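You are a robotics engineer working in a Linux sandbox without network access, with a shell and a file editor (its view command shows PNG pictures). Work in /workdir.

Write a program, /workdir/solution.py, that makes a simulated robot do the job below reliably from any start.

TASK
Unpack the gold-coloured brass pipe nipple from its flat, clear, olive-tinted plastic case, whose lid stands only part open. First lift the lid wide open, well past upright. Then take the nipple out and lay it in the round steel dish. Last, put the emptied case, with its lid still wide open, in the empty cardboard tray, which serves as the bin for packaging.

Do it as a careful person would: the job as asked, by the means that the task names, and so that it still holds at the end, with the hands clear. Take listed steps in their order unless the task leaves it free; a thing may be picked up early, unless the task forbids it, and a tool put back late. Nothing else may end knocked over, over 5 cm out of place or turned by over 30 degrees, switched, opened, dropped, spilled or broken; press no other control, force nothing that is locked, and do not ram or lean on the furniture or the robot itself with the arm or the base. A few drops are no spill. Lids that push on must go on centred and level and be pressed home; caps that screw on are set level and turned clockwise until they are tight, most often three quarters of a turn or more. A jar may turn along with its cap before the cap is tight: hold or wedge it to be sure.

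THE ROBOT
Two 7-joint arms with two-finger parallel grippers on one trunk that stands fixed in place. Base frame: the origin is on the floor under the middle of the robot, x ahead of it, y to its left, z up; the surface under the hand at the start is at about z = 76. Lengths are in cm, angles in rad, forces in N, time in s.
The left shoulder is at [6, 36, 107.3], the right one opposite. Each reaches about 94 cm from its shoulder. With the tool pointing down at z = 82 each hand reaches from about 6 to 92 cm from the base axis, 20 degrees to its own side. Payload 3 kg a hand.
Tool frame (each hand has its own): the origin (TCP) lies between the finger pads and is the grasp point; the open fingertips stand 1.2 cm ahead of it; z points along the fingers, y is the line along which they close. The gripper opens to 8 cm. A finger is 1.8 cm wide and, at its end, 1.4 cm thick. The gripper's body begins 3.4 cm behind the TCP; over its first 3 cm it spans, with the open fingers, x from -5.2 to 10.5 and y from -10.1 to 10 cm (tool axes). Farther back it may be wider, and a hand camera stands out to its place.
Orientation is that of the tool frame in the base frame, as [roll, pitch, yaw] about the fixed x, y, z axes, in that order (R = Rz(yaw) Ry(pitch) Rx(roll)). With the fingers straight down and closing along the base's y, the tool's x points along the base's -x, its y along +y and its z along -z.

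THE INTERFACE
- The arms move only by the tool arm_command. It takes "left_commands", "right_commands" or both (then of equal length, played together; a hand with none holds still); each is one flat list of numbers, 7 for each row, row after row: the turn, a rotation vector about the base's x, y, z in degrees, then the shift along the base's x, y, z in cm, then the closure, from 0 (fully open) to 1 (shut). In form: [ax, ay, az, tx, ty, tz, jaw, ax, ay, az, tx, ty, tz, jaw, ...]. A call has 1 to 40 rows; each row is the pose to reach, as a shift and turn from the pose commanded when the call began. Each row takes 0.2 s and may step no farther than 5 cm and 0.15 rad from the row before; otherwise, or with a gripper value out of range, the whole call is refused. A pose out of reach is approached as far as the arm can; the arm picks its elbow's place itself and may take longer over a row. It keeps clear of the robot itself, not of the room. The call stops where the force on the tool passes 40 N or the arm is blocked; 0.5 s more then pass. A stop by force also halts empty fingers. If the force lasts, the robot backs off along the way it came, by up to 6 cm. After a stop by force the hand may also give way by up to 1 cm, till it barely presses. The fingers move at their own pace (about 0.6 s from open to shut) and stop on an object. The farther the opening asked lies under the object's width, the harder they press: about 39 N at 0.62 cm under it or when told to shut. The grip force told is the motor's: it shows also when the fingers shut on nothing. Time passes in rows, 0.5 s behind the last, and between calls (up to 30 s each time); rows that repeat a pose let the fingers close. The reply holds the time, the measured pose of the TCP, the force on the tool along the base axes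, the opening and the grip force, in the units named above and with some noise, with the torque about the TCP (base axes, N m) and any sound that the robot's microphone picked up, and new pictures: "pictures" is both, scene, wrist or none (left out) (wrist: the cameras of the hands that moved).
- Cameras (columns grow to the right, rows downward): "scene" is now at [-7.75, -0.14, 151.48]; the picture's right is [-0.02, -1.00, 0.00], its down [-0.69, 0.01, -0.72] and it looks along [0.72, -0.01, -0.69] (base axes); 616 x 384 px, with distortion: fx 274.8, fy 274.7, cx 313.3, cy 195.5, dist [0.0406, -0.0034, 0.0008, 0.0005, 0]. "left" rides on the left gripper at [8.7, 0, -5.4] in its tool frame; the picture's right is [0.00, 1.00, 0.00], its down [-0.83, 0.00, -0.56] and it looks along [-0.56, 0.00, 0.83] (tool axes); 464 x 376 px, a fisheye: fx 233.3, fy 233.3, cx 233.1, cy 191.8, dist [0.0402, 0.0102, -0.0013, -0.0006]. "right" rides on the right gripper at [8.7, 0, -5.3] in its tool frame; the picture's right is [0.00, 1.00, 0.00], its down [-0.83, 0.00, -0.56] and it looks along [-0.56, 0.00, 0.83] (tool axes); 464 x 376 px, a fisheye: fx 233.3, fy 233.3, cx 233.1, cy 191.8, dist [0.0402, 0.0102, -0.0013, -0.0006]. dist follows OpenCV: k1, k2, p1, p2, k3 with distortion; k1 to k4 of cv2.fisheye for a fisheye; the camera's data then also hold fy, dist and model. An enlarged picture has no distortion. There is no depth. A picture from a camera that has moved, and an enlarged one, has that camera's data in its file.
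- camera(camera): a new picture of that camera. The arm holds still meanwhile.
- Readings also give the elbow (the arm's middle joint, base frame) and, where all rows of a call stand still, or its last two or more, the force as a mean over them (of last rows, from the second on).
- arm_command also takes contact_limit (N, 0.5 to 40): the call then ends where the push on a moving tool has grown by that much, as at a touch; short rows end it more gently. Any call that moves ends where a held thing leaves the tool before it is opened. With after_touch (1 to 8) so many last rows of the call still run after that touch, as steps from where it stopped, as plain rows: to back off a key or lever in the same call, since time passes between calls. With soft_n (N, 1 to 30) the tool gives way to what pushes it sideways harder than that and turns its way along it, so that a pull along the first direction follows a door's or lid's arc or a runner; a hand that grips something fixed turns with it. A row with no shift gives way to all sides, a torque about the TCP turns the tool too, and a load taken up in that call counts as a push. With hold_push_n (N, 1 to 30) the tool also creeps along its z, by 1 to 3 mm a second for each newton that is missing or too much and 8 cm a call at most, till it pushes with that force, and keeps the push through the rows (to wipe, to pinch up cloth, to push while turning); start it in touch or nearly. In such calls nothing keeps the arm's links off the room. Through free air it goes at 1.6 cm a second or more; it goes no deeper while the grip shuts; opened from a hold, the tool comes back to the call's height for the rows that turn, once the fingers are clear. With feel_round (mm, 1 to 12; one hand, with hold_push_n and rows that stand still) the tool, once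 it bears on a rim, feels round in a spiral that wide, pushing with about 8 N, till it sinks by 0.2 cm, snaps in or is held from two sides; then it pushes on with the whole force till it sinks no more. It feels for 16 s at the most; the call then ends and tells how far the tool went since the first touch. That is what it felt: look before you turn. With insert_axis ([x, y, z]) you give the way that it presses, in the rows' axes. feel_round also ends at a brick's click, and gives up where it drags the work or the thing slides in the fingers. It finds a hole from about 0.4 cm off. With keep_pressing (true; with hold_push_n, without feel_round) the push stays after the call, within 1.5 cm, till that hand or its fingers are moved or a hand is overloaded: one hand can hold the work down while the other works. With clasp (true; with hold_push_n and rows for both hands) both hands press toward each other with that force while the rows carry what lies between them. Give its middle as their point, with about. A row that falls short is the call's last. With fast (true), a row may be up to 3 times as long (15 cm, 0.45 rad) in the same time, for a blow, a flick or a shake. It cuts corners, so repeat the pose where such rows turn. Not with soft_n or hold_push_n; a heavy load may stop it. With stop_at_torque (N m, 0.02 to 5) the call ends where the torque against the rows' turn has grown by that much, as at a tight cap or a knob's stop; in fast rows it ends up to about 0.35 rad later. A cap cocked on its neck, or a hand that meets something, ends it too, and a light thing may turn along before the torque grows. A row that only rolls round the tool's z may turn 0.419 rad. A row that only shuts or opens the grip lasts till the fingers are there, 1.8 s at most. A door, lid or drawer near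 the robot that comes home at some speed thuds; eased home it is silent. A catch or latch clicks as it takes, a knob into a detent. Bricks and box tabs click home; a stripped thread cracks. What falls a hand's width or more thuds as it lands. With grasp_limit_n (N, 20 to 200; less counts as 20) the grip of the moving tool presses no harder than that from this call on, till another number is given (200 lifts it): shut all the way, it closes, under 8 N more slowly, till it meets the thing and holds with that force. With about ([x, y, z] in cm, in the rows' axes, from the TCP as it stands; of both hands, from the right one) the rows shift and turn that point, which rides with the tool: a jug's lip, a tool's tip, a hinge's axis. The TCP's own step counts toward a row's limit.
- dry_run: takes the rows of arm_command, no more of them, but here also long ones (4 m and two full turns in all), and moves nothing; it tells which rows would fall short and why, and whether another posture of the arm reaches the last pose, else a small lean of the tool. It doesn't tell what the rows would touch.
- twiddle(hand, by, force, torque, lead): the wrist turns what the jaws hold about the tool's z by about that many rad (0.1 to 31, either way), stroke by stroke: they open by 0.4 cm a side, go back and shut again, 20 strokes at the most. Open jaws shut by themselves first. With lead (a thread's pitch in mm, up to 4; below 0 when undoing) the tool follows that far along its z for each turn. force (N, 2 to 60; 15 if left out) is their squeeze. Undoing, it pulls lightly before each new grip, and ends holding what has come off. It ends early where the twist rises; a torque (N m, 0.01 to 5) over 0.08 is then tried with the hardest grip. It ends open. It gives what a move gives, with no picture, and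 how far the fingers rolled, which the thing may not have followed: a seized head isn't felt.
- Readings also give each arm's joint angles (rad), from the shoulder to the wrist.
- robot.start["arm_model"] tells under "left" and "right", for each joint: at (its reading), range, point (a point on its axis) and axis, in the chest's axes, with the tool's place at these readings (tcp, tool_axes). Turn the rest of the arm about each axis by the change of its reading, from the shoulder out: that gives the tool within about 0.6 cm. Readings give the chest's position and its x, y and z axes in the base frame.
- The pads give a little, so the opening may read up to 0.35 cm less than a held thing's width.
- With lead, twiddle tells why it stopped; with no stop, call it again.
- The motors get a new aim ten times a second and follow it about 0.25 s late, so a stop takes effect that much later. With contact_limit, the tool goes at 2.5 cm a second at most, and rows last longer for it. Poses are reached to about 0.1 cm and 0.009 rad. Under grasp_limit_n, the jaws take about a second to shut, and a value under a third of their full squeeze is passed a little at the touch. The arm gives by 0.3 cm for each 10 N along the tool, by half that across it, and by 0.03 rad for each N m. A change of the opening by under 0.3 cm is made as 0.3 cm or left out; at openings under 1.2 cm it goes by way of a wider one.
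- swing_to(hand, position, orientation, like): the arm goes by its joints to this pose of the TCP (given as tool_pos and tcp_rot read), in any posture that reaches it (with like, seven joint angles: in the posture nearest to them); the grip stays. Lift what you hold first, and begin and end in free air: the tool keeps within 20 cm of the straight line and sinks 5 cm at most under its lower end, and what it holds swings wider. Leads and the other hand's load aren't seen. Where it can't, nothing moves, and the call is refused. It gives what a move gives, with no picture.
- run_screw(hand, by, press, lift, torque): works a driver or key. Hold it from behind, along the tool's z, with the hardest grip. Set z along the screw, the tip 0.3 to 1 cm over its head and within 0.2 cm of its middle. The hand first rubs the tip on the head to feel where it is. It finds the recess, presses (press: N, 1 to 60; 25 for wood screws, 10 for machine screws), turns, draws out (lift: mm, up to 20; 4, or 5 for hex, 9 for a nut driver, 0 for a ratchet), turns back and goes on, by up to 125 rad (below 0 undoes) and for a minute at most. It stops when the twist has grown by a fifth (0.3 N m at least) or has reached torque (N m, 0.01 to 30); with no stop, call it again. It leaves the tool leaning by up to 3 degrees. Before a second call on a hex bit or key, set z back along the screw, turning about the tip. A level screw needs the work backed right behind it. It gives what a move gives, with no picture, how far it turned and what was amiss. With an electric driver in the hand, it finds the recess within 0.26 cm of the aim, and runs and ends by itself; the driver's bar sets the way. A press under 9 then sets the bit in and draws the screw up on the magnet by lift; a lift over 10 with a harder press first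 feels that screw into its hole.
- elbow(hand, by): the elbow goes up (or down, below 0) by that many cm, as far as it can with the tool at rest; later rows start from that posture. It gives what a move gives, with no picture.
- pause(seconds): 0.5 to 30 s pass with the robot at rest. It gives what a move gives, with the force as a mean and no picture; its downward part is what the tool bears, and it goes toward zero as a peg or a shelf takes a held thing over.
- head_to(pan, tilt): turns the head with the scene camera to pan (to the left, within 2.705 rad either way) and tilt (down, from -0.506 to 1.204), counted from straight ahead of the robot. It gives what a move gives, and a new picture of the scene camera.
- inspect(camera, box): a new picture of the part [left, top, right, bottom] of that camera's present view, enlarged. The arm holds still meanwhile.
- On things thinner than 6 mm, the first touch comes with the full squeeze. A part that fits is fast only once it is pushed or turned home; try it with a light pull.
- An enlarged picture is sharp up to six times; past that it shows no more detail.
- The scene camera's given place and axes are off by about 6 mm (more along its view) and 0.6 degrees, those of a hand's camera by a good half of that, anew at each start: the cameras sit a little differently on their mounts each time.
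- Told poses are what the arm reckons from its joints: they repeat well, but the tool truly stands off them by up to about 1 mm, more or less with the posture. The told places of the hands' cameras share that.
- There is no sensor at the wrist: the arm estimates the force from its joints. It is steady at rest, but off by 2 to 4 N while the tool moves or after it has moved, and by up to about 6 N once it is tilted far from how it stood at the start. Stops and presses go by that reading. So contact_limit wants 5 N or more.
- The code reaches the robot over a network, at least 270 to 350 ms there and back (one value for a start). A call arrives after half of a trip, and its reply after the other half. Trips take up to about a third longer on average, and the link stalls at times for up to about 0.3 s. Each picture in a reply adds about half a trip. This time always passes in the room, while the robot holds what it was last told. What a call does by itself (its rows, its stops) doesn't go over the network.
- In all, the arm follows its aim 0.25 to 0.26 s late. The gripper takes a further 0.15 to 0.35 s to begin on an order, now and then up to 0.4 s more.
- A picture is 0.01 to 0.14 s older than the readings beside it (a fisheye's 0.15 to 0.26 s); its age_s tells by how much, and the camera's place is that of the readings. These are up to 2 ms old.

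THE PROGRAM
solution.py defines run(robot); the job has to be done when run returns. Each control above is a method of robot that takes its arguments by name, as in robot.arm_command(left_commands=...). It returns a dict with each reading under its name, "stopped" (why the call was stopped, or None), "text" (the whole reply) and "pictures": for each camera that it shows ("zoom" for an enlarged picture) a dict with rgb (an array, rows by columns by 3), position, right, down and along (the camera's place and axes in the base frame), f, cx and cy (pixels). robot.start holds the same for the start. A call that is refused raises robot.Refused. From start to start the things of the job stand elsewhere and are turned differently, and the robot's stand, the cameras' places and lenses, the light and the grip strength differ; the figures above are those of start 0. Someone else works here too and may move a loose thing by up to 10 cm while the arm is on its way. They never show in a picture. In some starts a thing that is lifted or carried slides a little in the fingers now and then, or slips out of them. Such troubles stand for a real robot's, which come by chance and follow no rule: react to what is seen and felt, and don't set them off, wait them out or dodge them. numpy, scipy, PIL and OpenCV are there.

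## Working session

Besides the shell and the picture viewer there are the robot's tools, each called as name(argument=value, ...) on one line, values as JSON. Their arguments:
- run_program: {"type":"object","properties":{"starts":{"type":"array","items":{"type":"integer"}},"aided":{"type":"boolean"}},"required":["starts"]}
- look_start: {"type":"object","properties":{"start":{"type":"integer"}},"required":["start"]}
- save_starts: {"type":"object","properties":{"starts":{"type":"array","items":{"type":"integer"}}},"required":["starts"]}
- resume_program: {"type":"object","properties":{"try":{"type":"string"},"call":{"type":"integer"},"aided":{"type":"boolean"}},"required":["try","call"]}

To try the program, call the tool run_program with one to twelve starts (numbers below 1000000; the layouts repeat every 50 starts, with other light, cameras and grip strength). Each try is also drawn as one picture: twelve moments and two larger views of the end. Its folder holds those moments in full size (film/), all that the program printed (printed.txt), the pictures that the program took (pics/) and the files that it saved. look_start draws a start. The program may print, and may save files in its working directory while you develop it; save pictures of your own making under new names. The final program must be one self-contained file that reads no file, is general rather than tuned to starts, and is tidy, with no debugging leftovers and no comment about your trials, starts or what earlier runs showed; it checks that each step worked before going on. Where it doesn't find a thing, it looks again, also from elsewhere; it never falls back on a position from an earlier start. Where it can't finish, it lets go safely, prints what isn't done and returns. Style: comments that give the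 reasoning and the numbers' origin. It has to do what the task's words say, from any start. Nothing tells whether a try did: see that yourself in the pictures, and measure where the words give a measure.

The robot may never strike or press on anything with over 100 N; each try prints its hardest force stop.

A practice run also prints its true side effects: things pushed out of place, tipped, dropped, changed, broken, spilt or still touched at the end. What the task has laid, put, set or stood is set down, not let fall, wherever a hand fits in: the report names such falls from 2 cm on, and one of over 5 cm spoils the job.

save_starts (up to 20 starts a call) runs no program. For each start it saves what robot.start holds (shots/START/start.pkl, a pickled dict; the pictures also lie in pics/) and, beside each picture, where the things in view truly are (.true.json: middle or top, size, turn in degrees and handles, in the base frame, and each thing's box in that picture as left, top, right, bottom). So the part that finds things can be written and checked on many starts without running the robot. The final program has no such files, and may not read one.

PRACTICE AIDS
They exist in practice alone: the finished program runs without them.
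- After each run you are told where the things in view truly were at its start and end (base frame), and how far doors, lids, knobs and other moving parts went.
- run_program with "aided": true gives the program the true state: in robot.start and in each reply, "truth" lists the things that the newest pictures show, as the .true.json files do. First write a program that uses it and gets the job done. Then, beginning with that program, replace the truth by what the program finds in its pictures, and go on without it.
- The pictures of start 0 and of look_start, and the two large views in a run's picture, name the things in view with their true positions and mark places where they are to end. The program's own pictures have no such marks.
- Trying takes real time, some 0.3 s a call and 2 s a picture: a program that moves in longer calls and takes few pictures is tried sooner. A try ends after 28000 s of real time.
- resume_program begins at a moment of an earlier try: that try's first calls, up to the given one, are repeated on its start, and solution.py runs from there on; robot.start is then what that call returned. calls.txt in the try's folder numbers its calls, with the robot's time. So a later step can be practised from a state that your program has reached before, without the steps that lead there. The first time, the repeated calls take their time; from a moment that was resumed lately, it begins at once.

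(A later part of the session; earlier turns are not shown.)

```bash
cd /workdir && cat runs/010_start15/trace.txt | cut -c1-200
```

```text
4.3 left rows 9 lim None -> [49.97, 40.04, 105.01] yaw -0 op 8.0 F [-1.0, 0.3, -2.7]  
6.2 right rows 5 lim None -> [50.0, -39.99, 105.04] yaw 0 op 8.0 F [0.9, 0.2, 0.7]  
6.2 SEE case zoom eye [ -8.   0. 150.] spread 27 score 0.56 pose [ 29.6  38.4 159.7 260.5] err [-19.32  43.45 159.73 189.52] 1.0s
6.2 SEE case zoom eye [ -8.   0. 150.] spread 27 score 0.85 pose [49.1 -4.5  1.1 67.5] err [ 0.19  0.52  1.08 -3.55] 0.9s
6.2 SEE case zoom eye [ -8.   0. 150.] spread 27 score 0.64 pose [ 66.  -34.  170.9 176.1] err [ 17.11 -28.97 170.93 105.13] 1.0s
6.2 SEE dish zoom eye [ -8.   0. 150.] spread 27 score 0.65 pose [47.  31.   6.6] err [ 0.54  0.36 -0.  ] 0.1s
6.2 SEE dish zoom eye [ -8.   0. 150.] spread 27 score 0.29 pose [81.3  6.8 20.6] err [ 34.85 -23.85   0.  ] 0.2s
6.2 SEE dish zoom eye [ -8.   0. 150.] spread 27 score 0.27 pose [ 35.9 -24.6   4.8] err [-10.58 -55.16   0.  ] 0.1s
6.2 SEE tray zoom eye [ -8.   0. 150.] spread 27 score 0.79 pose [72.3 58.8 91.8] err [ 27.32  96.78 -88.24] 0.2s
6.2 SEE tray zoom eye [ -8.   0. 150.] spread 27 score 0.98 pose [ 44.6 -37.   -0.2] err [-0.43  0.96 -0.16] 0.2s
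6.2 SEE tray zoom eye [ -8.   0. 150.] spread 27 score 0.97 pose [ 44.6 -36.8  -0.2] err [-0.38  1.17 -0.22] 0.1s
15.7 left rows 15 lim None -> [44.97, -4.69, 98.04] yaw -0 op 8.0 F [-2.6, -0.9, -1.2]  
15.7 SEE case fisheye eye [ 36.  -5. 103.] spread 15 score 0.83 pose [49.1 -5.3  0.7 68.7] err [ 0.22 -0.32  0.67 -2.32] 0.8s
19.7 left rows 5 lim None -> [42.73, -5.29, 88.42] yaw 0 op 0.0 F [-1.7, -1.9, -1.0]  
19.7 SEE case fisheye eye [34. -5. 94.] spread 15 score 0.73 pose [49.1 -5.2  1.3 73.3] err [ 0.19 -0.24  1.26  2.28] 0.6s
22.4 left rows 3 lim None -> [43.41, -5.39, 88.5] yaw 2 op 0.0 F [-1.9, -2.3, -1.1]  
31.3 left rows 40 lim 10.5 -> [53.99, -5.08, 81.06] yaw 2 op 0.0 F [-0.8, -2.1, -1.3]  
33.2 left rows 5 lim 10.5 -> [54.51, -5.16, 79.3] yaw 1 op 0.0 F [-1.9, -1.2, -3.0]  
34.7 left rows 3 lim None -> [54.48, -5.11, 85.05] yaw 1 op 0.0 F [-1.8, -1.2, -3.6]  
37.2 left rows 8 lim None -> [44.98, -5.32, 97.9] yaw 1 op 7.96 F [-0.7, -0.8, -3.2]  
37.2 SEE case fisheye eye [ 36.  -5. 103.] spread 15 score 0.89 pose [ 49.4  -5.3   1.4 198.6] err [ 0.49 -0.34  1.44 30.37] 0.8s
40.1 left rows 3 lim None -> [45.32, -5.43, 98.02] yaw 1 op 7.96 F [-0.6, 1.5, -1.6]  
40.1 SEE nipple fisheye eye [ 37.  -6. 103.] spread 15 score 0.96 pose [46.7 -5.2 89.1] err [-0.05 -0.12 -0.88] 0.3s
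45.6 left rows 19 lim None -> [46.61, -5.24, 84.03] yaw -91 op 4.16 F [-0.5, -0.7, -2.2]  
45.6 SEE nipple fisheye eye [47.  3. 89.] spread 15 score 0.95 pose [46.7 -5.  89.6] err [ 0.03  0.15 -0.42] 0.3s
45.6 SEE case fisheye eye [47.  3. 89.] spread 15 score 0.89 pose [ 49.2  -5.2 360.7 173.6] err [ 0.28 -0.19  0.69  5.38] 0.7s
48.7 left rows 3 lim None -> [46.75, -4.99, 84.03] yaw -91 op 4.16 F [-0.7, -2.6, -3.7]  
53.7 left rows 21 lim 7.0 -> [46.78, -4.99, 78.82] yaw -91 op 4.16 F [-0.9, -1.3, -0.9]  
56.0 left rows 7 lim None -> [45.07, -4.94, 78.84] yaw -90 op 3.36 F [0.0, -1.9, -1.7]  
58.6 left rows 8 lim 7.0 -> [45.18, -5.0, 77.42] yaw -90 op 3.36 F [-0.2, 0.5, -0.7] stopped in row 8 (left hand): the force on the tool changed by as much as was asked; the c 
59.7 left rows 1 lim None -> [45.11, -4.97, 77.63] yaw -90 op 3.36 F [0.8, -0.8, -0.4]  
61.2 left rows 1 lim None -> [45.1, -4.98, 77.63] yaw -90 op 2.55 F [0.0, 0.2, 0.0]  
62.9 left rows 4 lim None -> [45.07, -4.95, 85.03] yaw -90 op 2.55 F [-2.0, -2.2, -3.8]  
66.6 left rows 14 lim None -> [47.09, 31.0, 85.0] yaw -90 op 2.53 F [-2.2, -1.4, -2.8]  
66.6 SEE dish fisheye eye [47. 40. 90.] spread 15 score 0.57 pose [46.4 29.9  3.4] err [-0.13 -0.65 -0.  ] 0.1s
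68.8 left rows 3 lim None -> [46.31, 29.89, 84.96] yaw -90 op 2.53 F [-1.6, 0.8, -4.4]  
75.0 left rows 32 lim 7.0 -> [46.38, 29.9, 78.94] yaw -90 op 2.51 F [-1.2, 0.6, -3.5] stopped in row 27 (left hand): the force on the tool changed by as much as was asked; the  
76.5 left rows 1 lim None -> [46.38, 29.9, 78.94] yaw -90 op 4.5 F [-1.4, 0.5, -3.0]  
78.3 left rows 4 lim None -> [46.3, 29.91, 84.95] yaw -90 op 4.5 F [-1.0, -0.7, -4.1]  
80.4 left rows 6 lim None -> [46.44, 29.84, 98.07] yaw -90 op 8.0 F [-0.6, -1.9, -3.7]  
80.4 SEE nipple fisheye eye [ 46.  39. 103.] spread 15 score 0.87 pose [46.2 29.5 91.7] err [-0.12 -0.24  0.69] 0.3s
80.4 SEE dish fisheye eye [ 46.  39. 103.] spread 15 score 0.82 pose [46.3 30.3  3.1] err [-0.18 -0.28  0.  ] 0.1s
85.5 left rows 16 lim None -> [50.0, 40.03, 105.03] yaw 0 op 8.0 F [-2.0, -1.1, -3.5]  
89.0 right rows 12 lim None -> [44.98, -5.16, 97.99] yaw 0 op 8.0 F [0.3, 0.9, 0.7]  
89.0 SEE case fisheye eye [ 36.  -5. 103.] spread 15 score 0.88 pose [ 49.1  -5.2   0.7 175.4] err [ 0.11 -0.21  0.69  6.06] 0.8s
93.3 right rows 10 lim None -> [44.59, -37.11, 98.02] yaw 0 op 8.0 F [1.0, 1.3, -0.2]  
93.3 SEE tray fisheye eye [ 35. -37. 103.] spread 15 score 0.90 pose [ 45.  -38.3   0.4] err [-0.03 -0.34  0.44] 0.1s
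93.3 SEE tray zoom eye [ -8.   0. 150.] spread 5 score 0.97 pose [ 44.6 -36.9 180.1] err [-0.41  1.11  0.13] 0.1s
98.9 right rows 17 lim None -> [45.06, -5.22, 90.0] yaw 91 op 1.56 F [1.1, -0.2, -0.3]  
98.9 SEE case fisheye eye [ 45. -14.  95.] spread 15 score 0.89 pose [ 49.2  -5.1   1.3 175.4] err [ 0.17 -0.11  1.29  6.08] 0.8s
102.0 right rows 5 lim None -> [45.03, -5.19, 81.92] yaw 91 op 1.56 F [1.9, 1.7, 1.2]  
107.1 right rows 21 lim 7.0 -> [45.05, -5.22, 77.44] yaw 91 op 1.56 F [-0.3, 0.6, 0.4] stopped in row 21 (right hand): the force on the tool changed by as much as was asked; the 
108.2 right rows 1 lim None -> [45.06, -5.19, 77.53] yaw 91 op 1.56 F [0.5, 0.3, -0.2]  
114.1 right rows 1 lim None -> [45.08, -5.2, 77.55] yaw 91 op 5.19 F [0.6, 0.1, 0.1]  
115.8 right rows 4 lim None -> [45.08, -5.26, 84.94] yaw 91 op 5.19 F [-0.2, 0.7, -2.2]  
119.7 right rows 15 lim None -> [45.73, -34.2, 85.04] yaw 1 op 5.19 F [0.6, 0.7, -1.9]  
119.7 SEE tray zoom eye [ -8.  -1. 150.] spread 15 score 0.96 pose [ 45.  -38.3  -0.1] err [-0.   -0.32 -0.1 ] 0.1s
121.8 right rows 3 lim None -> [45.8, -34.22, 85.01] yaw -0 op 5.19 F [0.5, 0.3, 0.1]  
129.1 right rows 32 lim 7.0 -> [45.87, -34.21, 78.03] yaw -0 op 5.19 F [0.4, -0.3, 0.3] stopped in row 32 (right hand): the force on the tool changed by as much as was asked; the 
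130.9 right rows 1 lim None -> [45.86, -34.21, 78.03] yaw -0 op 3.19 F [0.2, 0.0, -0.8]  
132.6 right rows 4 lim None -> [45.78, -34.24, 84.98] yaw -0 op 3.19 F [0.1, 1.4, -0.9]  
134.6 right rows 6 lim None -> [45.87, -34.26, 97.98] yaw -0 op 8.0 F [-0.6, 2.3, 0.0]  
134.6 SEE case fisheye eye [ 37. -34. 103.] spread 15 score 0.84 pose [ 46.2 -39.  269.2 186.8] err [ 0.21 -0.56  0.15 16.77] 0.7s
137.7 right rows 4 lim None -> [45.01, -38.26, 98.04] yaw -0 op 8.0 F [0.5, 1.2, 0.4]  
137.7 SEE tray fisheye eye [ 36. -38. 103.] spread 15 score 0.82 pose [ 45.  -38.4 180.6] err [ 0.02 -0.45  0.55] 0.1s
140.2 right rows 5 lim None -> [50.07, -40.03, 104.95] yaw -0 op 8.0 F [1.3, 1.2, 0.3]  
```

View /workdir/runs/010_start15/film.png

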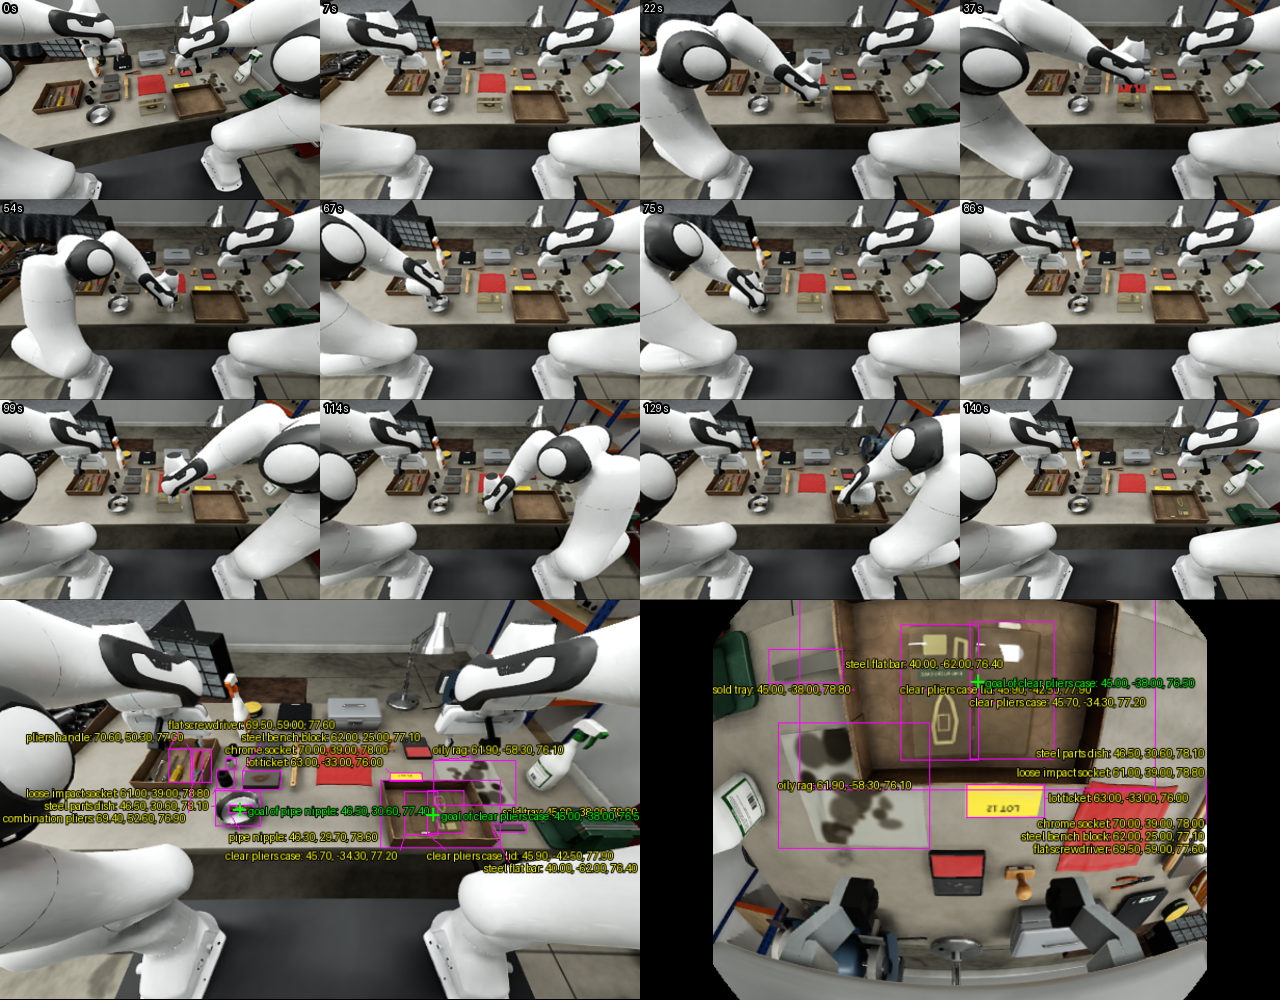

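run_program(starts=[16,17,18,19,20,21,22,23,24,25], aided=true)

```text
start 16: the program ran to its end; ended at 135 s after 59 calls; force stops 0; side effects: none; picture: runs/011_start16/film.png
truly, at the start (base frame, cm): clear pliers case lid middle [48.3, 0.0, 81.6], turned to 71.0 degrees (shut 0.0, open 170.0); pipe nipple middle [46.7, -0.1, 77.4], turned -90.0 degrees; dish top [41.5, 26.1, 77.4], turned 74.0 degrees; clear pliers case middle [44.8, -0.4, 76.7], turned -180.0 degrees; sold tray top [45.0, -33.0, 76.5], turned 0.0 degrees; sold tray middle [45.0, -33.0, 78.9], turned 0.0 degrees; lot ticket middle [63.0, -28.0, 76.0], turned -90.0 degrees; steel parts dish middle [41.5, 26.1, 78.1], turned 74.0 degrees; steel bench block middle [62.0, 30.0, 77.1], turned -90.0 degrees; oily rag middle [62.0, -53.3, 76.1], its own corners [[50.1, -41.3, 76.1], [50.0, -65.1, 76.1], [73.4, -65.6, 76.1], [74.0, -41.6, 76.1]], 100% lying open; rubber stamp middle [81.0, -23.0, 79.9], turned -90.0 degrees; ink pad middle [82.0, -36.0, 76.8], turned -90.0 degrees; loose impact socket middle [61.0, 44.0, 78.8], turned -90.0 degrees; wire brush middle [70.0, 17.0, 78.0], turned 0.0 degrees; machinist riser block middle [73.0, 30.0, 77.1], turned -90.0 degrees; steel flat bar middle [40.0, -57.0, 76.4], turned -90.0 degrees
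truly, at the end (base frame, cm): clear pliers case lid middle [45.6, -37.3, 77.9], turned to 170.0 degrees (shut 0.0, open 170.0); pipe nipple middle [41.5, 25.4, 78.6], turned -88.0 degrees; dish top [41.5, 26.1, 77.4], turned 74.0 degrees; clear pliers case middle [45.2, -29.0, 77.2], turned 90.0 degrees; sold tray top [45.0, -33.0, 76.5], turned 0.0 degrees; loose impact socket middle [61.0, 44.0, 78.8], turned -90.0 degrees; sold tray middle [45.0, -33.0, 78.8], turned 0.0 degrees; steel bench block middle [62.0, 30.0, 77.1], turned -90.0 degrees; steel parts dish middle [41.5, 26.1, 78.1], turned 74.0 degrees; chrome socket middle [70.0, 44.0, 78.0], turned -90.0 degrees; lot ticket middle [63.0, -28.0, 76.0], turned -90.0 degrees; oily rag middle [62.0, -53.3, 76.1], its own corners [[50.1, -41.3, 76.1], [50.0, -65.1, 76.1], [73.4, -65.6, 76.1], [74.0, -41.6, 76.1]], 100% lying open; steel flat bar middle [40.0, -57.0, 76.4], turned -90.0 degrees; machinist riser block middle [73.0, 30.0, 77.1], turned -90.0 degrees; pliers handle middle [70.6, 55.3, 77.0], turned to 0.8 degrees (shut 0.0, open 32.0); greasy socket middle [78.0, 44.0, 78.5], turned -90.0 degrees
truly, parts that move: clear pliers case lid turns from 0 (shut) to 170 (open) degrees: 71 at the start, 71 to 170 on the way, 170 at the end; pliers handle turns from 0 (shut) to 32 (open) degrees: 0.8 at the start, 0.8 to 1.2 on the way, 0.8 at the end; oil sprayer trigger turns from 0 (shut) to 20 (open) degrees: -0 at the start, -0 to -0 on the way, -0 at the end
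Done: the nipple lies in the dish and the open case in the tray.

start 17: the program ran to its end; ended at 162 s after 80 calls; force stops 0; side effects: none; picture: runs/011_start17/film.png
truly, at the start (base frame, cm): clear pliers case lid middle [53.3, 5.0, 81.6], turned to 71.0 degrees (shut 0.0, open 170.0); pipe nipple middle [51.7, 4.9, 77.4], turned -90.0 degrees; dish top [45.6, 27.4, 77.4], turned 109.0 degrees; clear pliers case middle [49.8, 4.6, 76.7], turned -180.0 degrees; sold tray top [50.0, -28.0, 76.5], turned 0.0 degrees; steel bench block middle [67.0, 35.0, 77.1], turned -90.0 degrees; steel parts dish middle [45.6, 27.4, 78.1], turned 109.0 degrees; sold tray middle [50.0, -28.0, 78.9], turned 0.0 degrees; coin middle [63.0, -14.0, 76.1], turned -90.0 degrees; wire brush middle [75.0, 22.0, 78.0], turned 0.0 degrees; lot ticket middle [68.0, -23.0, 76.0], turned -90.0 degrees; machinist riser block middle [78.0, 35.0, 77.1], turned -90.0 degrees; loose impact socket middle [66.0, 49.0, 78.8], turned -90.0 degrees; chrome socket middle [75.0, 49.0, 78.0], turned -90.0 degrees; spray bottle trigger middle [94.3, 47.0, 98.5], turned to -0.0 degrees (shut 0.0, open 20.0); rubber stamp middle [86.0, -18.0, 79.9], turned -90.0 degrees
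truly, at the end (base frame, cm): clear pliers case lid middle [50.2, -32.4, 77.9], turned to 170.0 degrees (shut 0.0, open 170.0); pipe nipple middle [45.6, 26.4, 78.6], turned -87.0 degrees; dish top [45.6, 27.4, 77.4], turned 109.0 degrees; clear pliers case middle [49.9, -24.1, 77.2], turned 90.0 degrees; sold tray top [50.0, -28.0, 76.5], turned 0.0 degrees; sold tray middle [50.0, -28.0, 78.8], turned 0.0 degrees; steel parts dish middle [45.6, 27.4, 78.1], turned 109.0 degrees; steel flat bar middle [45.0, -52.0, 76.4], turned -90.0 degrees; loose impact socket middle [66.0, 49.0, 78.8], turned -90.0 degrees; steel bench block middle [67.0, 35.0, 77.1], turned -90.0 degrees; oily rag middle [66.9, -48.3, 76.1], its own corners [[55.1, -36.3, 76.1], [55.0, -60.1, 76.1], [78.3, -60.6, 76.1], [79.0, -36.6, 76.1]], 100% lying open; oil sprayer trigger middle [62.3, -73.0, 98.5], turned to -0.0 degrees (shut 0.0, open 20.0); chrome socket middle [75.0, 49.0, 78.0], turned -90.0 degrees; lot ticket middle [68.0, -23.0, 76.0], turned -90.0 degrees; machinist riser block middle [78.0, 35.0, 77.1], turned -90.0 degrees; vice jaw middle [37.5, -71.0, 83.0], slid to 0.0 (shut 0.0, open 8.0)
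truly, parts that move: clear pliers case lid turns from 0 (shut) to 170 (open) degrees: 71 at the start, 71 to 170 on the way, 170 at the end; spray bottle trigger turns from 0 (shut) to 20 (open) degrees: -0 at the start, -0 to -0 on the way, -0 at the end; pliers handle turns from 0 (shut) to 32 (open) degrees: 0.8 at the start, 0.8 to 1.2 on the way, 0.8 at the end; oil sprayer trigger turns from 0 (shut) to 20 (open) degrees: -0 at the start, -0 to -0 on the way, -0 at the end; vice jaw slides from 0 (shut) to 80 (open) mm: 0 at the start, 0 to 0 on the way, 0 at the end
Done: the nipple lies in the dish and the open case in the tray.

start 18: the program ran to its end; ended at 136 s after 59 calls; force stops 0; side effects: none; picture: runs/011_start18/film.png
truly, at the start (base frame, cm): clear pliers case lid middle [53.3, -5.0, 81.6], turned to 71.0 degrees (shut 0.0, open 170.0); pipe nipple middle [51.7, -5.1, 77.4], turned -90.0 degrees; dish top [50.7, 39.8, 77.4], turned 8.0 degrees; clear pliers case middle [49.8, -5.4, 76.7], turned -180.0 degrees; sold tray top [50.0, -38.0, 76.5], turned 0.0 degrees; sold tray middle [50.0, -38.0, 78.9], turned 0.0 degrees; lot ticket middle [68.0, -33.0, 76.0], turned -90.0 degrees; steel bench block middle [67.0, 25.0, 77.1], turned -90.0 degrees; microfibre cloth middle [76.2, -8.2, 76.3], its own corners [[64.8, 3.6, 76.3], [64.3, -18.9, 76.3], [86.9, -19.5, 76.3], [87.4, 2.9, 76.4]], 100% lying open; steel parts dish middle [50.7, 39.8, 78.1], turned 8.0 degrees; rubber stamp middle [86.0, -28.0, 79.9], turned -90.0 degrees; loose impact socket middle [66.0, 39.0, 78.8], turned -90.0 degrees; ink pad middle [87.0, -41.0, 76.8], turned -90.0 degrees; wire brush middle [75.0, 12.0, 78.0], turned 0.0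 degrees; oily rag middle [66.9, -58.3, 76.1], its own corners [[55.1, -46.3, 76.1], [55.0, -70.1, 76.1], [78.3, -70.6, 76.1], [79.0, -46.6, 76.1]], 100% lying open; machinist riser block middle [78.0, 25.0, 77.1], turned -90.0 degrees
truly, at the end (base frame, cm): clear pliers case lid middle [50.5, -42.4, 77.9], turned to 170.0 degrees (shut 0.0, open 170.0); pipe nipple middle [50.6, 39.2, 78.6], turned -90.0 degrees; dish top [50.7, 39.8, 77.4], turned 8.0 degrees; clear pliers case middle [50.4, -34.1, 77.2], turned 88.0 degrees; sold tray top [50.0, -38.0, 76.5], turned 0.0 degrees; sold tray middle [50.0, -38.0, 78.8], turned 0.0 degrees; steel parts dish middle [50.7, 39.8, 78.1], turned 8.0 degrees; loose impact socket middle [66.0, 39.0, 78.8], turned -90.0 degrees; lot ticket middle [68.0, -33.0, 76.0], turned -90.0 degrees; steel bench block middle [67.0, 25.0, 77.1], turned -90.0 degrees; steel flat bar middle [45.0, -62.0, 76.4], turned -90.0 degrees; chrome socket middle [75.0, 39.0, 78.0], turned -90.0 degrees; oily rag middle [66.9, -58.3, 76.1], its own corners [[55.1, -46.3, 76.1], [55.0, -70.1, 76.1], [78.3, -70.6, 76.1], [79.0, -46.6, 76.1]], 100% lying open; flat screwdriver middle [74.5, 59.0, 77.6], turned 0.0 degrees; pliers handle middle [75.6, 50.3, 77.0], turned to 0.8 degrees (shut 0.0, open 32.0); combination pliers middle [74.4, 52.6, 76.9], turned 0.0 degrees
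truly, parts that move: clear pliers case lid turns from 0 (shut) to 170 (open) degrees: 71 at the start, 71 to 170 on the way, 170 at the end; pliers handle turns from 0 (shut) to 32 (open) degrees: 0.8 at the start, 0.8 to 1.2 on the way, 0.8 at the end
Done: the nipple lies in the dish and the open case in the tray.

start 19: the program ran to its end; ended at 134 s after 59 calls; force stops 0; side effects: none; picture: runs/011_start19/film.png
truly, at the start (base frame, cm): clear pliers case lid middle [58.3, -5.0, 81.6], turned to 71.0 degrees (shut 0.0, open 170.0); pipe nipple middle [56.7, -5.1, 77.4], turned -90.0 degrees; dish top [50.1, 20.7, 77.4], turned 56.0 degrees; clear pliers case middle [54.8, -5.4, 76.7], turned -180.0 degrees; sold tray top [55.0, -38.0, 76.5], turned 0.0 degrees; steel parts dish middle [50.1, 20.7, 78.1], turned 56.0 degrees; sold tray middle [55.0, -38.0, 78.9], turned 0.0 degrees; steel bench block middle [72.0, 25.0, 77.1], turned -90.0 degrees; lot ticket middle [73.0, -33.0, 76.0], turned -90.0 degrees; loose impact socket middle [71.0, 39.0, 78.8], turned -90.0 degrees; wire brush middle [80.0, 12.0, 78.0], turned 0.0 degrees; machinist riser block middle [83.0, 25.0, 77.1], turned -90.0 degrees
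truly, at the end (base frame, cm): clear pliers case lid middle [55.4, -42.7, 77.9], turned to 170.0 degrees (shut 0.0, open 170.0); pipe nipple middle [50.0, 19.7, 78.6], turned -88.0 degrees; dish top [50.1, 20.7, 77.4], turned 57.0 degrees; clear pliers case middle [55.0, -34.4, 77.2], turned 90.0 degrees; sold tray top [55.0, -38.0, 76.5], turned 0.0 degrees; sold tray middle [55.0, -38.0, 78.8], turned 0.0 degrees; loose impact socket middle [71.0, 39.0, 78.8], turned -90.0 degrees; steel parts dish middle [50.1, 20.7, 78.1], turned 57.0 degrees; steel flat bar middle [50.0, -62.0, 76.4], turned -90.0 degrees; lot ticket middle [73.0, -33.0, 76.0], turned -90.0 degrees; steel bench block middle [72.0, 25.0, 77.1], turned -90.0 degrees; chrome socket middle [80.0, 39.0, 78.0], turned -90.0 degrees; oily rag middle [72.0, -58.3, 76.1], its own corners [[60.1, -46.3, 76.1], [60.0, -70.1, 76.1], [83.4, -70.6, 76.1], [84.0, -46.6, 76.1]], 100% lying open; flat screwdriver middle [79.5, 59.0, 77.6], turned 0.0 degrees; pliers handle middle [80.6, 50.3, 77.0], turned to 0.8 degrees (shut 0.0, open 32.0); combination pliers middle [79.4, 52.6, 76.9], turned 0.0 degrees
truly, parts that move: clear pliers case lid turns from 0 (shut) to 170 (open) degrees: 71 at the start, 71 to 170 on the way, 170 at the end; pliers handle turns from 0 (shut) to 32 (open) degrees: 0.8 at the start, 0.8 to 1.2 on the way, 0.8 at the end
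Done: the nipple lies in the dish and the open case in the tray.

start 20: the program ran to its end; ended at 136 s after 61 calls; force stops 0; side effects: none; picture: runs/011_start20/film.png
truly, at the start (base frame, cm): clear pliers case lid middle [58.3, 0.0, 81.6], turned to 71.0 degrees (shut 0.0, open 170.0); pipe nipple middle [56.7, -0.1, 77.4], turned -90.0 degrees; dish top [52.6, 36.6, 77.4], turned -52.0 degrees; clear pliers case middle [54.8, -0.4, 76.7], turned -180.0 degrees; sold tray top [55.0, -33.0, 76.5], turned 0.0 degrees; sold tray middle [55.0, -33.0, 78.9], turned 0.0 degrees; steel parts dish middle [52.6, 36.6, 78.1], turned -52.0 degrees; lot ticket middle [73.0, -28.0, 76.0], turned -90.0 degrees; steel bench block middle [72.0, 30.0, 77.1], turned -90.0 degrees; microfibre cloth middle [81.2, -3.2, 76.3], its own corners [[69.8, 8.6, 76.3], [69.3, -13.9, 76.3], [91.9, -14.5, 76.3], [92.4, 7.9, 76.4]], 100% lying open; loose impact socket middle [71.0, 44.0, 78.8], turned -90.0 degrees
truly, at the end (base frame, cm): clear pliers case lid middle [56.1, -37.4, 77.9], turned to 170.0 degrees (shut 0.0, open 170.0); pipe nipple middle [52.7, 35.6, 78.6], turned -89.0 degrees; dish top [52.6, 36.6, 77.4], turned -52.0 degrees; clear pliers case middle [55.7, -29.1, 77.2], turned 90.0 degrees; sold tray top [55.0, -33.0, 76.5], turned 0.0 degrees; steel parts dish middle [52.6, 36.6, 78.1], turned -52.0 degrees; sold tray middle [55.0, -33.0, 78.8], turned 0.0 degrees; steel flat bar middle [50.0, -57.0, 76.4], turned -90.0 degrees; loose impact socket middle [71.0, 44.0, 78.8], turned -90.0 degrees; steel bench block middle [72.0, 30.0, 77.1], turned -90.0 degrees; oily rag middle [71.9, -53.3, 76.1], its own corners [[60.1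, -41.3, 76.1], [60.0, -65.1, 76.1], [83.3, -65.6, 76.1], [84.0, -41.6, 76.1]], 100% lying open; lot ticket middle [73.0, -28.0, 76.0], turned -90.0 degrees; chrome socket middle [80.0, 44.0, 78.0], turned -90.0 degrees; oil sprayer trigger middle [67.3, -78.0, 98.5], turned to -0.0 degrees (shut 0.0, open 20.0); vice jaw middle [42.5, -76.0, 83.0], slid to 0.0 (shut 0.0, open 8.0); flat screwdriver middle [79.5, 64.0, 77.6], turned 0.0 degrees
truly, parts that move: clear pliers case lid turns from 0 (shut) to 170 (open) degrees: 71 at the start, 71 to 170 on the way, 170 at the end; pliers handle turns from 0 (shut) to 32 (open) degrees: 0.8 at the start, 0.8 to 1.2 on the way, 0.8 at the end; oil sprayer trigger turns from 0 (shut) to 20 (open) degrees: -0 at the start, -0 to -0 on the way, -0 at the end; vice jaw slides from 0 (shut) to 80 (open) mm: 0 at the start, 0 to 0 on the way, 0 at the end
Done: the nipple lies in the dish and the open case in the tray.

start 21: the program ran to its end; ended at 136 s after 61 calls; force stops 0; side effects: none; picture: runs/011_start21/film.png
truly, at the start (base frame, cm): clear pliers case lid middle [58.3, 5.0, 81.6], turned to 71.0 degrees (shut 0.0, open 170.0); pipe nipple middle [56.7, 4.9, 77.4], turned -90.0 degrees; dish top [54.9, 44.0, 77.4], turned 75.0 degrees; clear pliers case middle [54.8, 4.6, 76.7], turned -180.0 degrees; sold tray top [55.0, -28.0, 76.5], turned 0.0 degrees; sold tray middle [55.0, -28.0, 78.9], turned 0.0 degrees; lot ticket middle [73.0, -23.0, 76.0], turned -90.0 degrees; steel parts dish middle [54.9, 44.0, 78.1], turned 75.0 degrees; steel flat bar middle [50.0, -52.0, 76.4], turned -90.0 degrees; oily rag middle [71.9, -48.3, 76.1], its own corners [[60.1, -36.3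, 76.1], [60.0, -60.1, 76.1], [83.3, -60.6, 76.1], [84.0, -36.6, 76.1]], 100% lying open; steel bench block middle [72.0, 35.0, 77.1], turned -90.0 degrees; rubber stamp middle [91.0, -18.0, 79.9], turned -90.0 degrees; ink pad middle [92.0, -31.0, 76.8], turned -90.0 degrees; microfibre cloth middle [81.2, 1.8, 76.3], its own corners [[69.8, 13.6, 76.3], [69.3, -8.9, 76.3], [91.9, -9.5, 76.3], [92.4, 12.9, 76.4]], 100% lying open; loose impact socket middle [71.0, 49.0, 78.8], turned -90.0 degrees
truly, at the end (base frame, cm): clear pliers case lid middle [56.0, -32.5, 77.9], turned to 170.0 degrees (shut 0.0, open 170.0); pipe nipple middle [54.7, 43.4, 78.6], turned -89.0 degrees; dish top [54.9, 44.0, 77.4], turned 75.0 degrees; clear pliers case middle [55.7, -24.2, 77.2], turned 89.0 degrees; sold tray top [55.0, -28.0, 76.5], turned 0.0 degrees; steel parts dish middle [54.9, 44.0, 78.1], turned 75.0 degrees; sold tray middle [55.0, -28.0, 78.8], turned 0.0 degrees; steel flat bar middle [50.0, -52.0, 76.4], turned -90.0 degrees; loose impact socket middle [71.0, 49.0, 78.8], turned -90.0 degrees; steel bench block middle [72.0, 35.0, 77.1], turned -90.0 degrees; oily rag middle [71.9, -48.3, 76.1], its own corners [[60.1, -36.3, 76.1], [60.0, -60.1, 76.1], [83.3, -60.6, 76.1], [84.0, -36.6, 76.1]], 100% lying open; oil sprayer trigger middle [67.3, -73.0, 98.5], turned to -0.0 degrees (shut 0.0, open 20.0); vice jaw middle [42.5, -71.0, 83.0], slid to 0.0 (shut 0.0, open 8.0); lot ticket middle [73.0, -23.0, 76.0], turned -90.0 degrees; chrome socket middle [80.0, 49.0, 78.0], turned -90.0 degrees; vice screw bar middle [35.1, -71.0, 80.6], turned to 0.0 degrees (shut 0.0, open 200.0)
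truly, parts that move: clear pliers case lid turns from 0 (shut) to 170 (open) degrees: 71 at the start, 71 to 170 on the way, 170 at the end; oil sprayer trigger turns from 0 (shut) to 20 (open) degrees: -0 at the start, -0 to -0 on the way, -0 at the end; vice jaw slides from 0 (shut) to 80 (open) mm: 0 at the start, 0 to 0 on the way, 0 at the end; vice screw bar turns from 0 (shut) to 200 (open) degrees: 0 at the start, 0 to 0 on the way, 0 at the end; pliers handle turns from 0 (shut) to 32 (open) degrees: 1.2 at the start, 0.8 to 1.2 on the way, 1.2 at the end
Done: the nipple lies in the dish and the open case in the tray.

start 22: the program ran to its end; ended at 137 s after 59 calls; force stops 0; side effects: none; picture: runs/011_start22/film.png
truly, at the start (base frame, cm): clear pliers case lid middle [53.3, -5.0, 81.6], turned to 71.0 degrees (shut 0.0, open 170.0); pipe nipple middle [51.7, -5.1, 77.4], turned -90.0 degrees; dish top [50.5, 33.0, 77.4], turned 36.0 degrees; clear pliers case middle [49.8, -5.4, 76.7], turned -180.0 degrees; sold tray top [50.0, -38.0, 76.5], turned 0.0 degrees; steel bench block middle [67.0, 25.0, 77.1], turned -90.0 degrees; wire brush middle [75.0, 12.0, 78.0], turned 0.0 degrees; steel parts dish middle [50.5, 33.0, 78.1], turned 36.0 degrees; machinist riser block middle [78.0, 25.0, 77.1], turned -90.0 degrees; loose impact socket middle [66.0, 39.0, 78.8], turned -90.0 degrees; sold tray middle [50.0, -38.0, 78.9], turned 0.0 degrees; coin middle [63.0, -24.0, 76.1], turned -90.0 degrees; chrome socket middle [75.0, 39.0, 78.0], turned -90.0 degrees; lot ticket middle [68.0, -33.0, 76.0], turned -90.0 degrees; spray bottle trigger middle [94.3, 37.0, 98.5], turned to -0.0 degrees (shut 0.0, open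 20.0); greasy socket middle [83.0, 39.0, 78.5], turned -90.0 degrees
truly, at the end (base frame, cm): clear pliers case lid middle [51.1, -42.5, 77.9], turned to 169.9 degrees (shut 0.0, open 170.0); pipe nipple middle [50.4, 32.3, 78.6], turned -89.0 degrees; dish top [50.5, 33.0, 77.4], turned 36.0 degrees; clear pliers case middle [50.8, -34.2, 77.2], turned 89.0 degrees; sold tray top [50.0, -38.0, 76.5], turned 0.0 degrees; sold tray middle [50.0, -38.0, 78.8], turned 0.0 degrees; steel parts dish middle [50.5, 33.0, 78.1], turned 36.0 degrees; loose impact socket middle [66.0, 39.0, 78.8], turned -90.0 degrees; lot ticket middle [68.0, -33.0, 76.0], turned -90.0 degrees; steel bench block middle [67.0, 25.0, 77.1], turned -90.0 degrees; steel flat bar middle [45.0, -62.0, 76.4], turned -90.0 degrees; chrome socket middle [75.0, 39.0, 78.0], turned -90.0 degrees; oily rag middle [67.0, -58.3, 76.1], its own corners [[55.1, -46.3, 76.1], [55.0, -70.1, 76.1], [78.4, -70.6, 76.1], [79.0, -46.6, 76.1]], 100% lying open; flat screwdriver middle [74.5, 59.0, 77.6], turned 0.0 degrees; pliers handle middle [75.6, 50.3, 77.0], turned to 0.8 degrees (shut 0.0, open 32.0); combination pliers middle [74.4, 52.6, 76.9], turned 0.0 degrees
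truly, parts that move: clear pliers case lid turns from 0 (shut) to 170 (open) degrees: 71 at the start, 71 to 170 on the way, 169.9 at the end; spray bottle trigger turns from 0 (shut) to 20 (open) degrees: -0 at the start, -0 to -0 on the way, -0 at the end; pliers handle turns from 0 (shut) to 32 (open) degrees: 0.8 at the start, 0.8 to 1.2 on the way, 0.8 at the end
Done: the nipple lies in the dish and the open case in the tray.

start 23: the program ran to its end; ended at 140 s after 59 calls; force stops 0; side effects: none; picture: runs/011_start23/film.png
truly, at the start (base frame, cm): clear pliers case lid middle [53.3, 5.0, 81.6], turned to 71.0 degrees (shut 0.0, open 170.0); pipe nipple middle [51.7, 4.9, 77.4], turned -90.0 degrees; dish top [48.2, 53.8, 77.4], turned 111.0 degrees; clear pliers case middle [49.8, 4.6, 76.7], turned -180.0 degrees; sold tray top [50.0, -28.0, 76.5], turned 0.0 degrees; coin middle [63.0, -14.0, 76.1], turned -90.0 degrees; lot ticket middle [68.0, -23.0, 76.0], turned -90.0 degrees; loose impact socket middle [66.0, 49.0, 78.8], turned -90.0 degrees; steel bench block middle [67.0, 35.0, 77.1], turned -90.0 degrees; sold tray middle [50.0, -28.0, 78.9], turned 0.0 degrees; steel parts dish middle [48.2, 53.8, 78.1], turned 111.0 degrees; microfibre cloth middle [76.2, 1.8, 76.3], its own corners [[64.8, 13.6, 76.3], [64.3, -8.9, 76.3], [86.9, -9.5, 76.3], [87.4, 12.9, 76.4]], 100% lying open; rubber stamp middle [86.0, -18.0, 79.9], turned -90.0 degrees; chrome socket middle [75.0, 49.0, 78.0], turned -90.0 degrees; machinist riser block middle [78.0, 35.0, 77.1], turned -90.0 degrees; ink pad middle [87.0, -31.0, 76.8], turned -90.0 degrees
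truly, at the end (base frame, cm): clear pliers case lid middle [51.0, -32.6, 77.9], turned to 170.0 degrees (shut 0.0, open 170.0); pipe nipple middle [48.2, 53.8, 78.6], turned -89.0 degrees; dish top [48.2, 53.8, 77.4], turned 111.0 degrees; clear pliers case middle [50.7, -24.4, 77.2], turned 89.0 degrees; sold tray top [50.0, -28.0, 76.5], turned 0.0 degrees; sold tray middle [50.0, -28.0, 78.8], turned 0.0 degrees; steel parts dish middle [48.2, 53.8, 78.1], turned 111.0 degrees; steel flat bar middle [45.0, -52.0, 76.4], turned -90.0 degrees; loose impact socket middle [66.0, 49.0, 78.8], turned -90.0 degrees; steel bench block middle [67.0, 35.0, 77.1], turned -90.0 degrees; oily rag middle [66.9, -48.3, 76.1], its own corners [[55.1, -36.3, 76.1], [55.0, -60.1, 76.1], [78.3, -60.6, 76.1], [79.0, -36.6, 76.1]], 100% lying open; oil sprayer trigger middle [62.3, -73.0, 98.5], turned to -0.0 degrees (shut 0.0, open 20.0); chrome socket middle [75.0, 49.0, 78.0], turned -90.0 degrees; lot ticket middle [68.0, -23.0, 76.0], turned -90.0 degrees; machinist riser block middle [78.0, 35.0, 77.1], turned -90.0 degrees; vice jaw middle [37.5, -71.0, 83.0], slid to 0.0 (shut 0.0, open 8.0)
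truly, parts that move: clear pliers case lid turns from 0 (shut) to 170 (open) degrees: 71 at the start, 71 to 170 on the way, 170 at the end; vice jaw slides from 0 (shut) to 80 (open) mm: 0 at the start, 0 to 0 on the way, 0 at the end; oil sprayer trigger turns from 0 (shut) to 20 (open) degrees: -0 at the start, -0 to -0 on the way, -0 at the end; vice screw bar turns from 0 (shut) to 200 (open) degrees: 0 at the start, 0 to 0 on the way, 0 at the end; pliers handle turns from 0 (shut) to 32 (open) degrees: 1.2 at the start, 0.8 to 1.2 on the way, 0.8 at the end
Done: the nipple lies in the dish and the open case in the tray.

start 24: the program ran to its end; ended at 233 s after 137 calls; force stops 0; side effects: none; picture: runs/011_start24/film.png
truly, at the start (base frame, cm): clear pliers case lid middle [48.3, 5.0, 81.6], turned to 71.0 degrees (shut 0.0, open 170.0); pipe nipple middle [46.7, 4.9, 77.4], turned -90.0 degrees; dish top [43.1, 51.7, 77.4], turned -34.0 degrees; clear pliers case middle [44.8, 4.6, 76.7], turned -180.0 degrees; sold tray top [45.0, -28.0, 76.5], turned 0.0 degrees; steel bench block middle [62.0, 35.0, 77.1], turned -90.0 degrees; loose impact socket middle [61.0, 49.0, 78.8], turned -90.0 degrees; coin middle [58.0, -14.0, 76.1], turned -90.0 degrees; steel parts dish middle [43.1, 51.7, 78.1], turned -34.0 degrees; machinist riser block middle [73.0, 35.0, 77.1], turned -90.0 degrees; wire brush middle [70.0, 22.0, 78.0], turned 0.0 degrees; chrome socket middle [70.0, 49.0, 78.0], turned -90.0 degrees; lot ticket middle [63.0, -23.0, 76.0], turned -90.0 degrees; sold tray middle [45.0, -28.0, 78.9], turned 0.0 degrees; microfibre cloth middle [71.2, 1.8, 76.3], its own corners [[59.8, 13.6, 76.3], [59.3,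 -8.9, 76.3], [81.9, -9.5, 76.3], [82.4, 12.9, 76.4]], 100% lying open; rubber stamp middle [81.0, -18.0, 79.9], turned -90.0 degrees
truly, at the end (base frame, cm): clear pliers case lid middle [53.1, 5.0, 77.6], turned to 167.9 degrees (shut 0.0, open 170.0); pipe nipple middle [44.4, 3.8, 77.4], turned -90.0 degrees; dish top [43.1, 51.7, 77.4], turned -34.0 degrees; clear pliers case middle [44.8, 4.6, 76.7], turned -180.0 degrees; sold tray top [45.0, -28.0, 76.5], turned 0.0 degrees; loose impact socket middle [61.0, 49.0, 78.8], turned -90.0 degrees; sold tray middle [45.0, -28.0, 78.9], turned 0.0 degrees; steel bench block middle [62.0, 35.0, 77.1], turned -90.0 degrees; steel parts dish middle [43.1, 51.7, 78.1], turned -34.0 degrees; oily rag middle [61.9, -48.3, 76.1], its own corners [[50.1, -36.3, 76.1], [50.0, -60.1, 76.1], [73.3, -60.6, 76.1], [74.0, -36.6, 76.1]], 100% lying open; steel flat bar middle [40.0, -52.0, 76.4], turned -90.0 degrees; oil sprayer trigger middle [57.3, -73.0, 98.5], turned to -0.0 degrees (shut 0.0, open 20.0); chrome socket middle [70.0, 49.0, 78.0], turned -90.0 degrees; lot ticket middle [63.0, -23.0, 76.0], turned -90.0 degrees; machinist riser block middle [73.0, 35.0, 77.1], turned -90.0 degrees; greasy socket middle [78.0, 49.0, 78.5], turned -90.0 degrees
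truly, parts that move: clear pliers case lid turns from 0 (shut) to 170 (open) degrees: 71 at the start, 71 to 167.9 on the way, 167.9 at the end; oil sprayer trigger turns from 0 (shut) to 20 (open) degrees: -0 at the start, -0 to -0 on the way, -0 at the end; vice jaw slides from 0 (shut) to 80 (open) mm: 0 at the start, 0 to 0 on the way, 0 at the end; pliers handle turns from 0 (shut) to 32 (open) degrees: 1.2 at the start, 0.8 to 1.2 on the way, 0.8 at the end
While trying to lay the nipple in the dish: the dish was not seen twice in the same place.
While trying to lay the nipple in the dish: the dish was not seen twice in the same place.
While trying to lay the nipple in the dish: the dish was not seen twice in the same place.
While trying to lay the nipple in the dish: the dish was not seen twice in the same place.
While trying to lay the nipple in the dish: the dish was not seen twice in the same place.
Stopped: 5 attempts failed.
Not done: lay the nipple in the dish; put the open case in the tray.

start 25: the program ran to its end; ended at 138 s after 59 calls; force stops 0; side effects: none; picture: runs/011_start25/film.png
truly, at the start (base frame, cm): clear pliers case lid middle [58.3, -5.0, 81.6], turned to 71.0 degrees (shut 0.0, open 170.0); pipe nipple middle [56.7, -5.1, 77.4], turned -90.0 degrees; dish top [54.3, 41.0, 77.4], turned 24.0 degrees; clear pliers case middle [54.8, -5.4, 76.7], turned -180.0 degrees; sold tray top [55.0, -38.0, 76.5], turned 0.0 degrees; sold tray middle [55.0, -38.0, 78.9], turned 0.0 degrees; steel bench block middle [72.0, 25.0, 77.1], turned -90.0 degrees; coin middle [68.0, -24.0, 76.1], turned -90.0 degrees; loose impact socket middle [71.0, 39.0, 78.8], turned -90.0 degrees; lot ticket middle [73.0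, -33.0, 76.0], turned -90.0 degrees; wire brush middle [80.0, 12.0, 78.0], turned 0.0 degrees; steel parts dish middle [54.3, 41.0, 78.1], turned 24.0 degrees; machinist riser block middle [83.0, 25.0, 77.1], turned -90.0 degrees; chrome socket middle [80.0, 39.0, 78.0], turned -90.0 degrees; microfibre cloth middle [81.2, -8.2, 76.3], its own corners [[69.8, 3.6, 76.3], [69.3, -18.8, 76.3], [91.9, -19.5, 76.3], [92.4, 2.9, 76.4]], 100% lying open; steel flat bar middle [50.0, -62.0, 76.4], turned -90.0 degrees
truly, at the end (base frame, cm): clear pliers case lid middle [56.0, -42.6, 77.9], turned to 170.0 degrees (shut 0.0, open 170.0); pipe nipple middle [54.2, 40.4, 78.6], turned -89.0 degrees; dish top [54.3, 41.0, 77.4], turned 24.0 degrees; clear pliers case middle [55.7, -34.3, 77.2], turned 89.0 degrees; sold tray top [55.0, -38.0, 76.5], turned 0.0 degrees; steel parts dish middle [54.3, 41.0, 78.1], turned 24.0 degrees; sold tray middle [55.0, -38.0, 78.8], turned 0.0 degrees; loose impact socket middle [71.0, 39.0, 78.8], turned -90.0 degrees; steel flat bar middle [50.0, -62.0, 76.4], turned -90.0 degrees; lot ticket middle [73.0, -33.0, 76.0], turned -90.0 degrees; steel bench block middle [72.0, 25.0, 77.1], turned -90.0 degrees; chrome socket middle [80.0, 39.0, 78.0], turned -90.0 degrees; oily rag middle [72.0, -58.3, 76.1], its own corners [[60.1, -46.3, 76.1], [60.0, -70.1, 76.1], [83.4, -70.6, 76.1], [84.0, -46.6, 76.1]], 100% lying open; flat screwdriver middle [79.5, 59.0, 77.6], turned 0.0 degrees; pliers handle middle [80.6, 50.3, 77.0], turned to 0.8 degrees (shut 0.0, open 32.0); combination pliers middle [79.4, 52.6, 76.9], turned 0.0 degrees
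truly, parts that move: clear pliers case lid turns from 0 (shut) to 170 (open) degrees: 71 at the start, 71 to 170 on the way, 170 at the end; pliers handle turns from 0 (shut) to 32 (open) degrees: 0.8 at the start, 0.8 to 1.2 on the way, 0.8 at the end
Done: the nipple lies in the dish and the open case in the tray.
```

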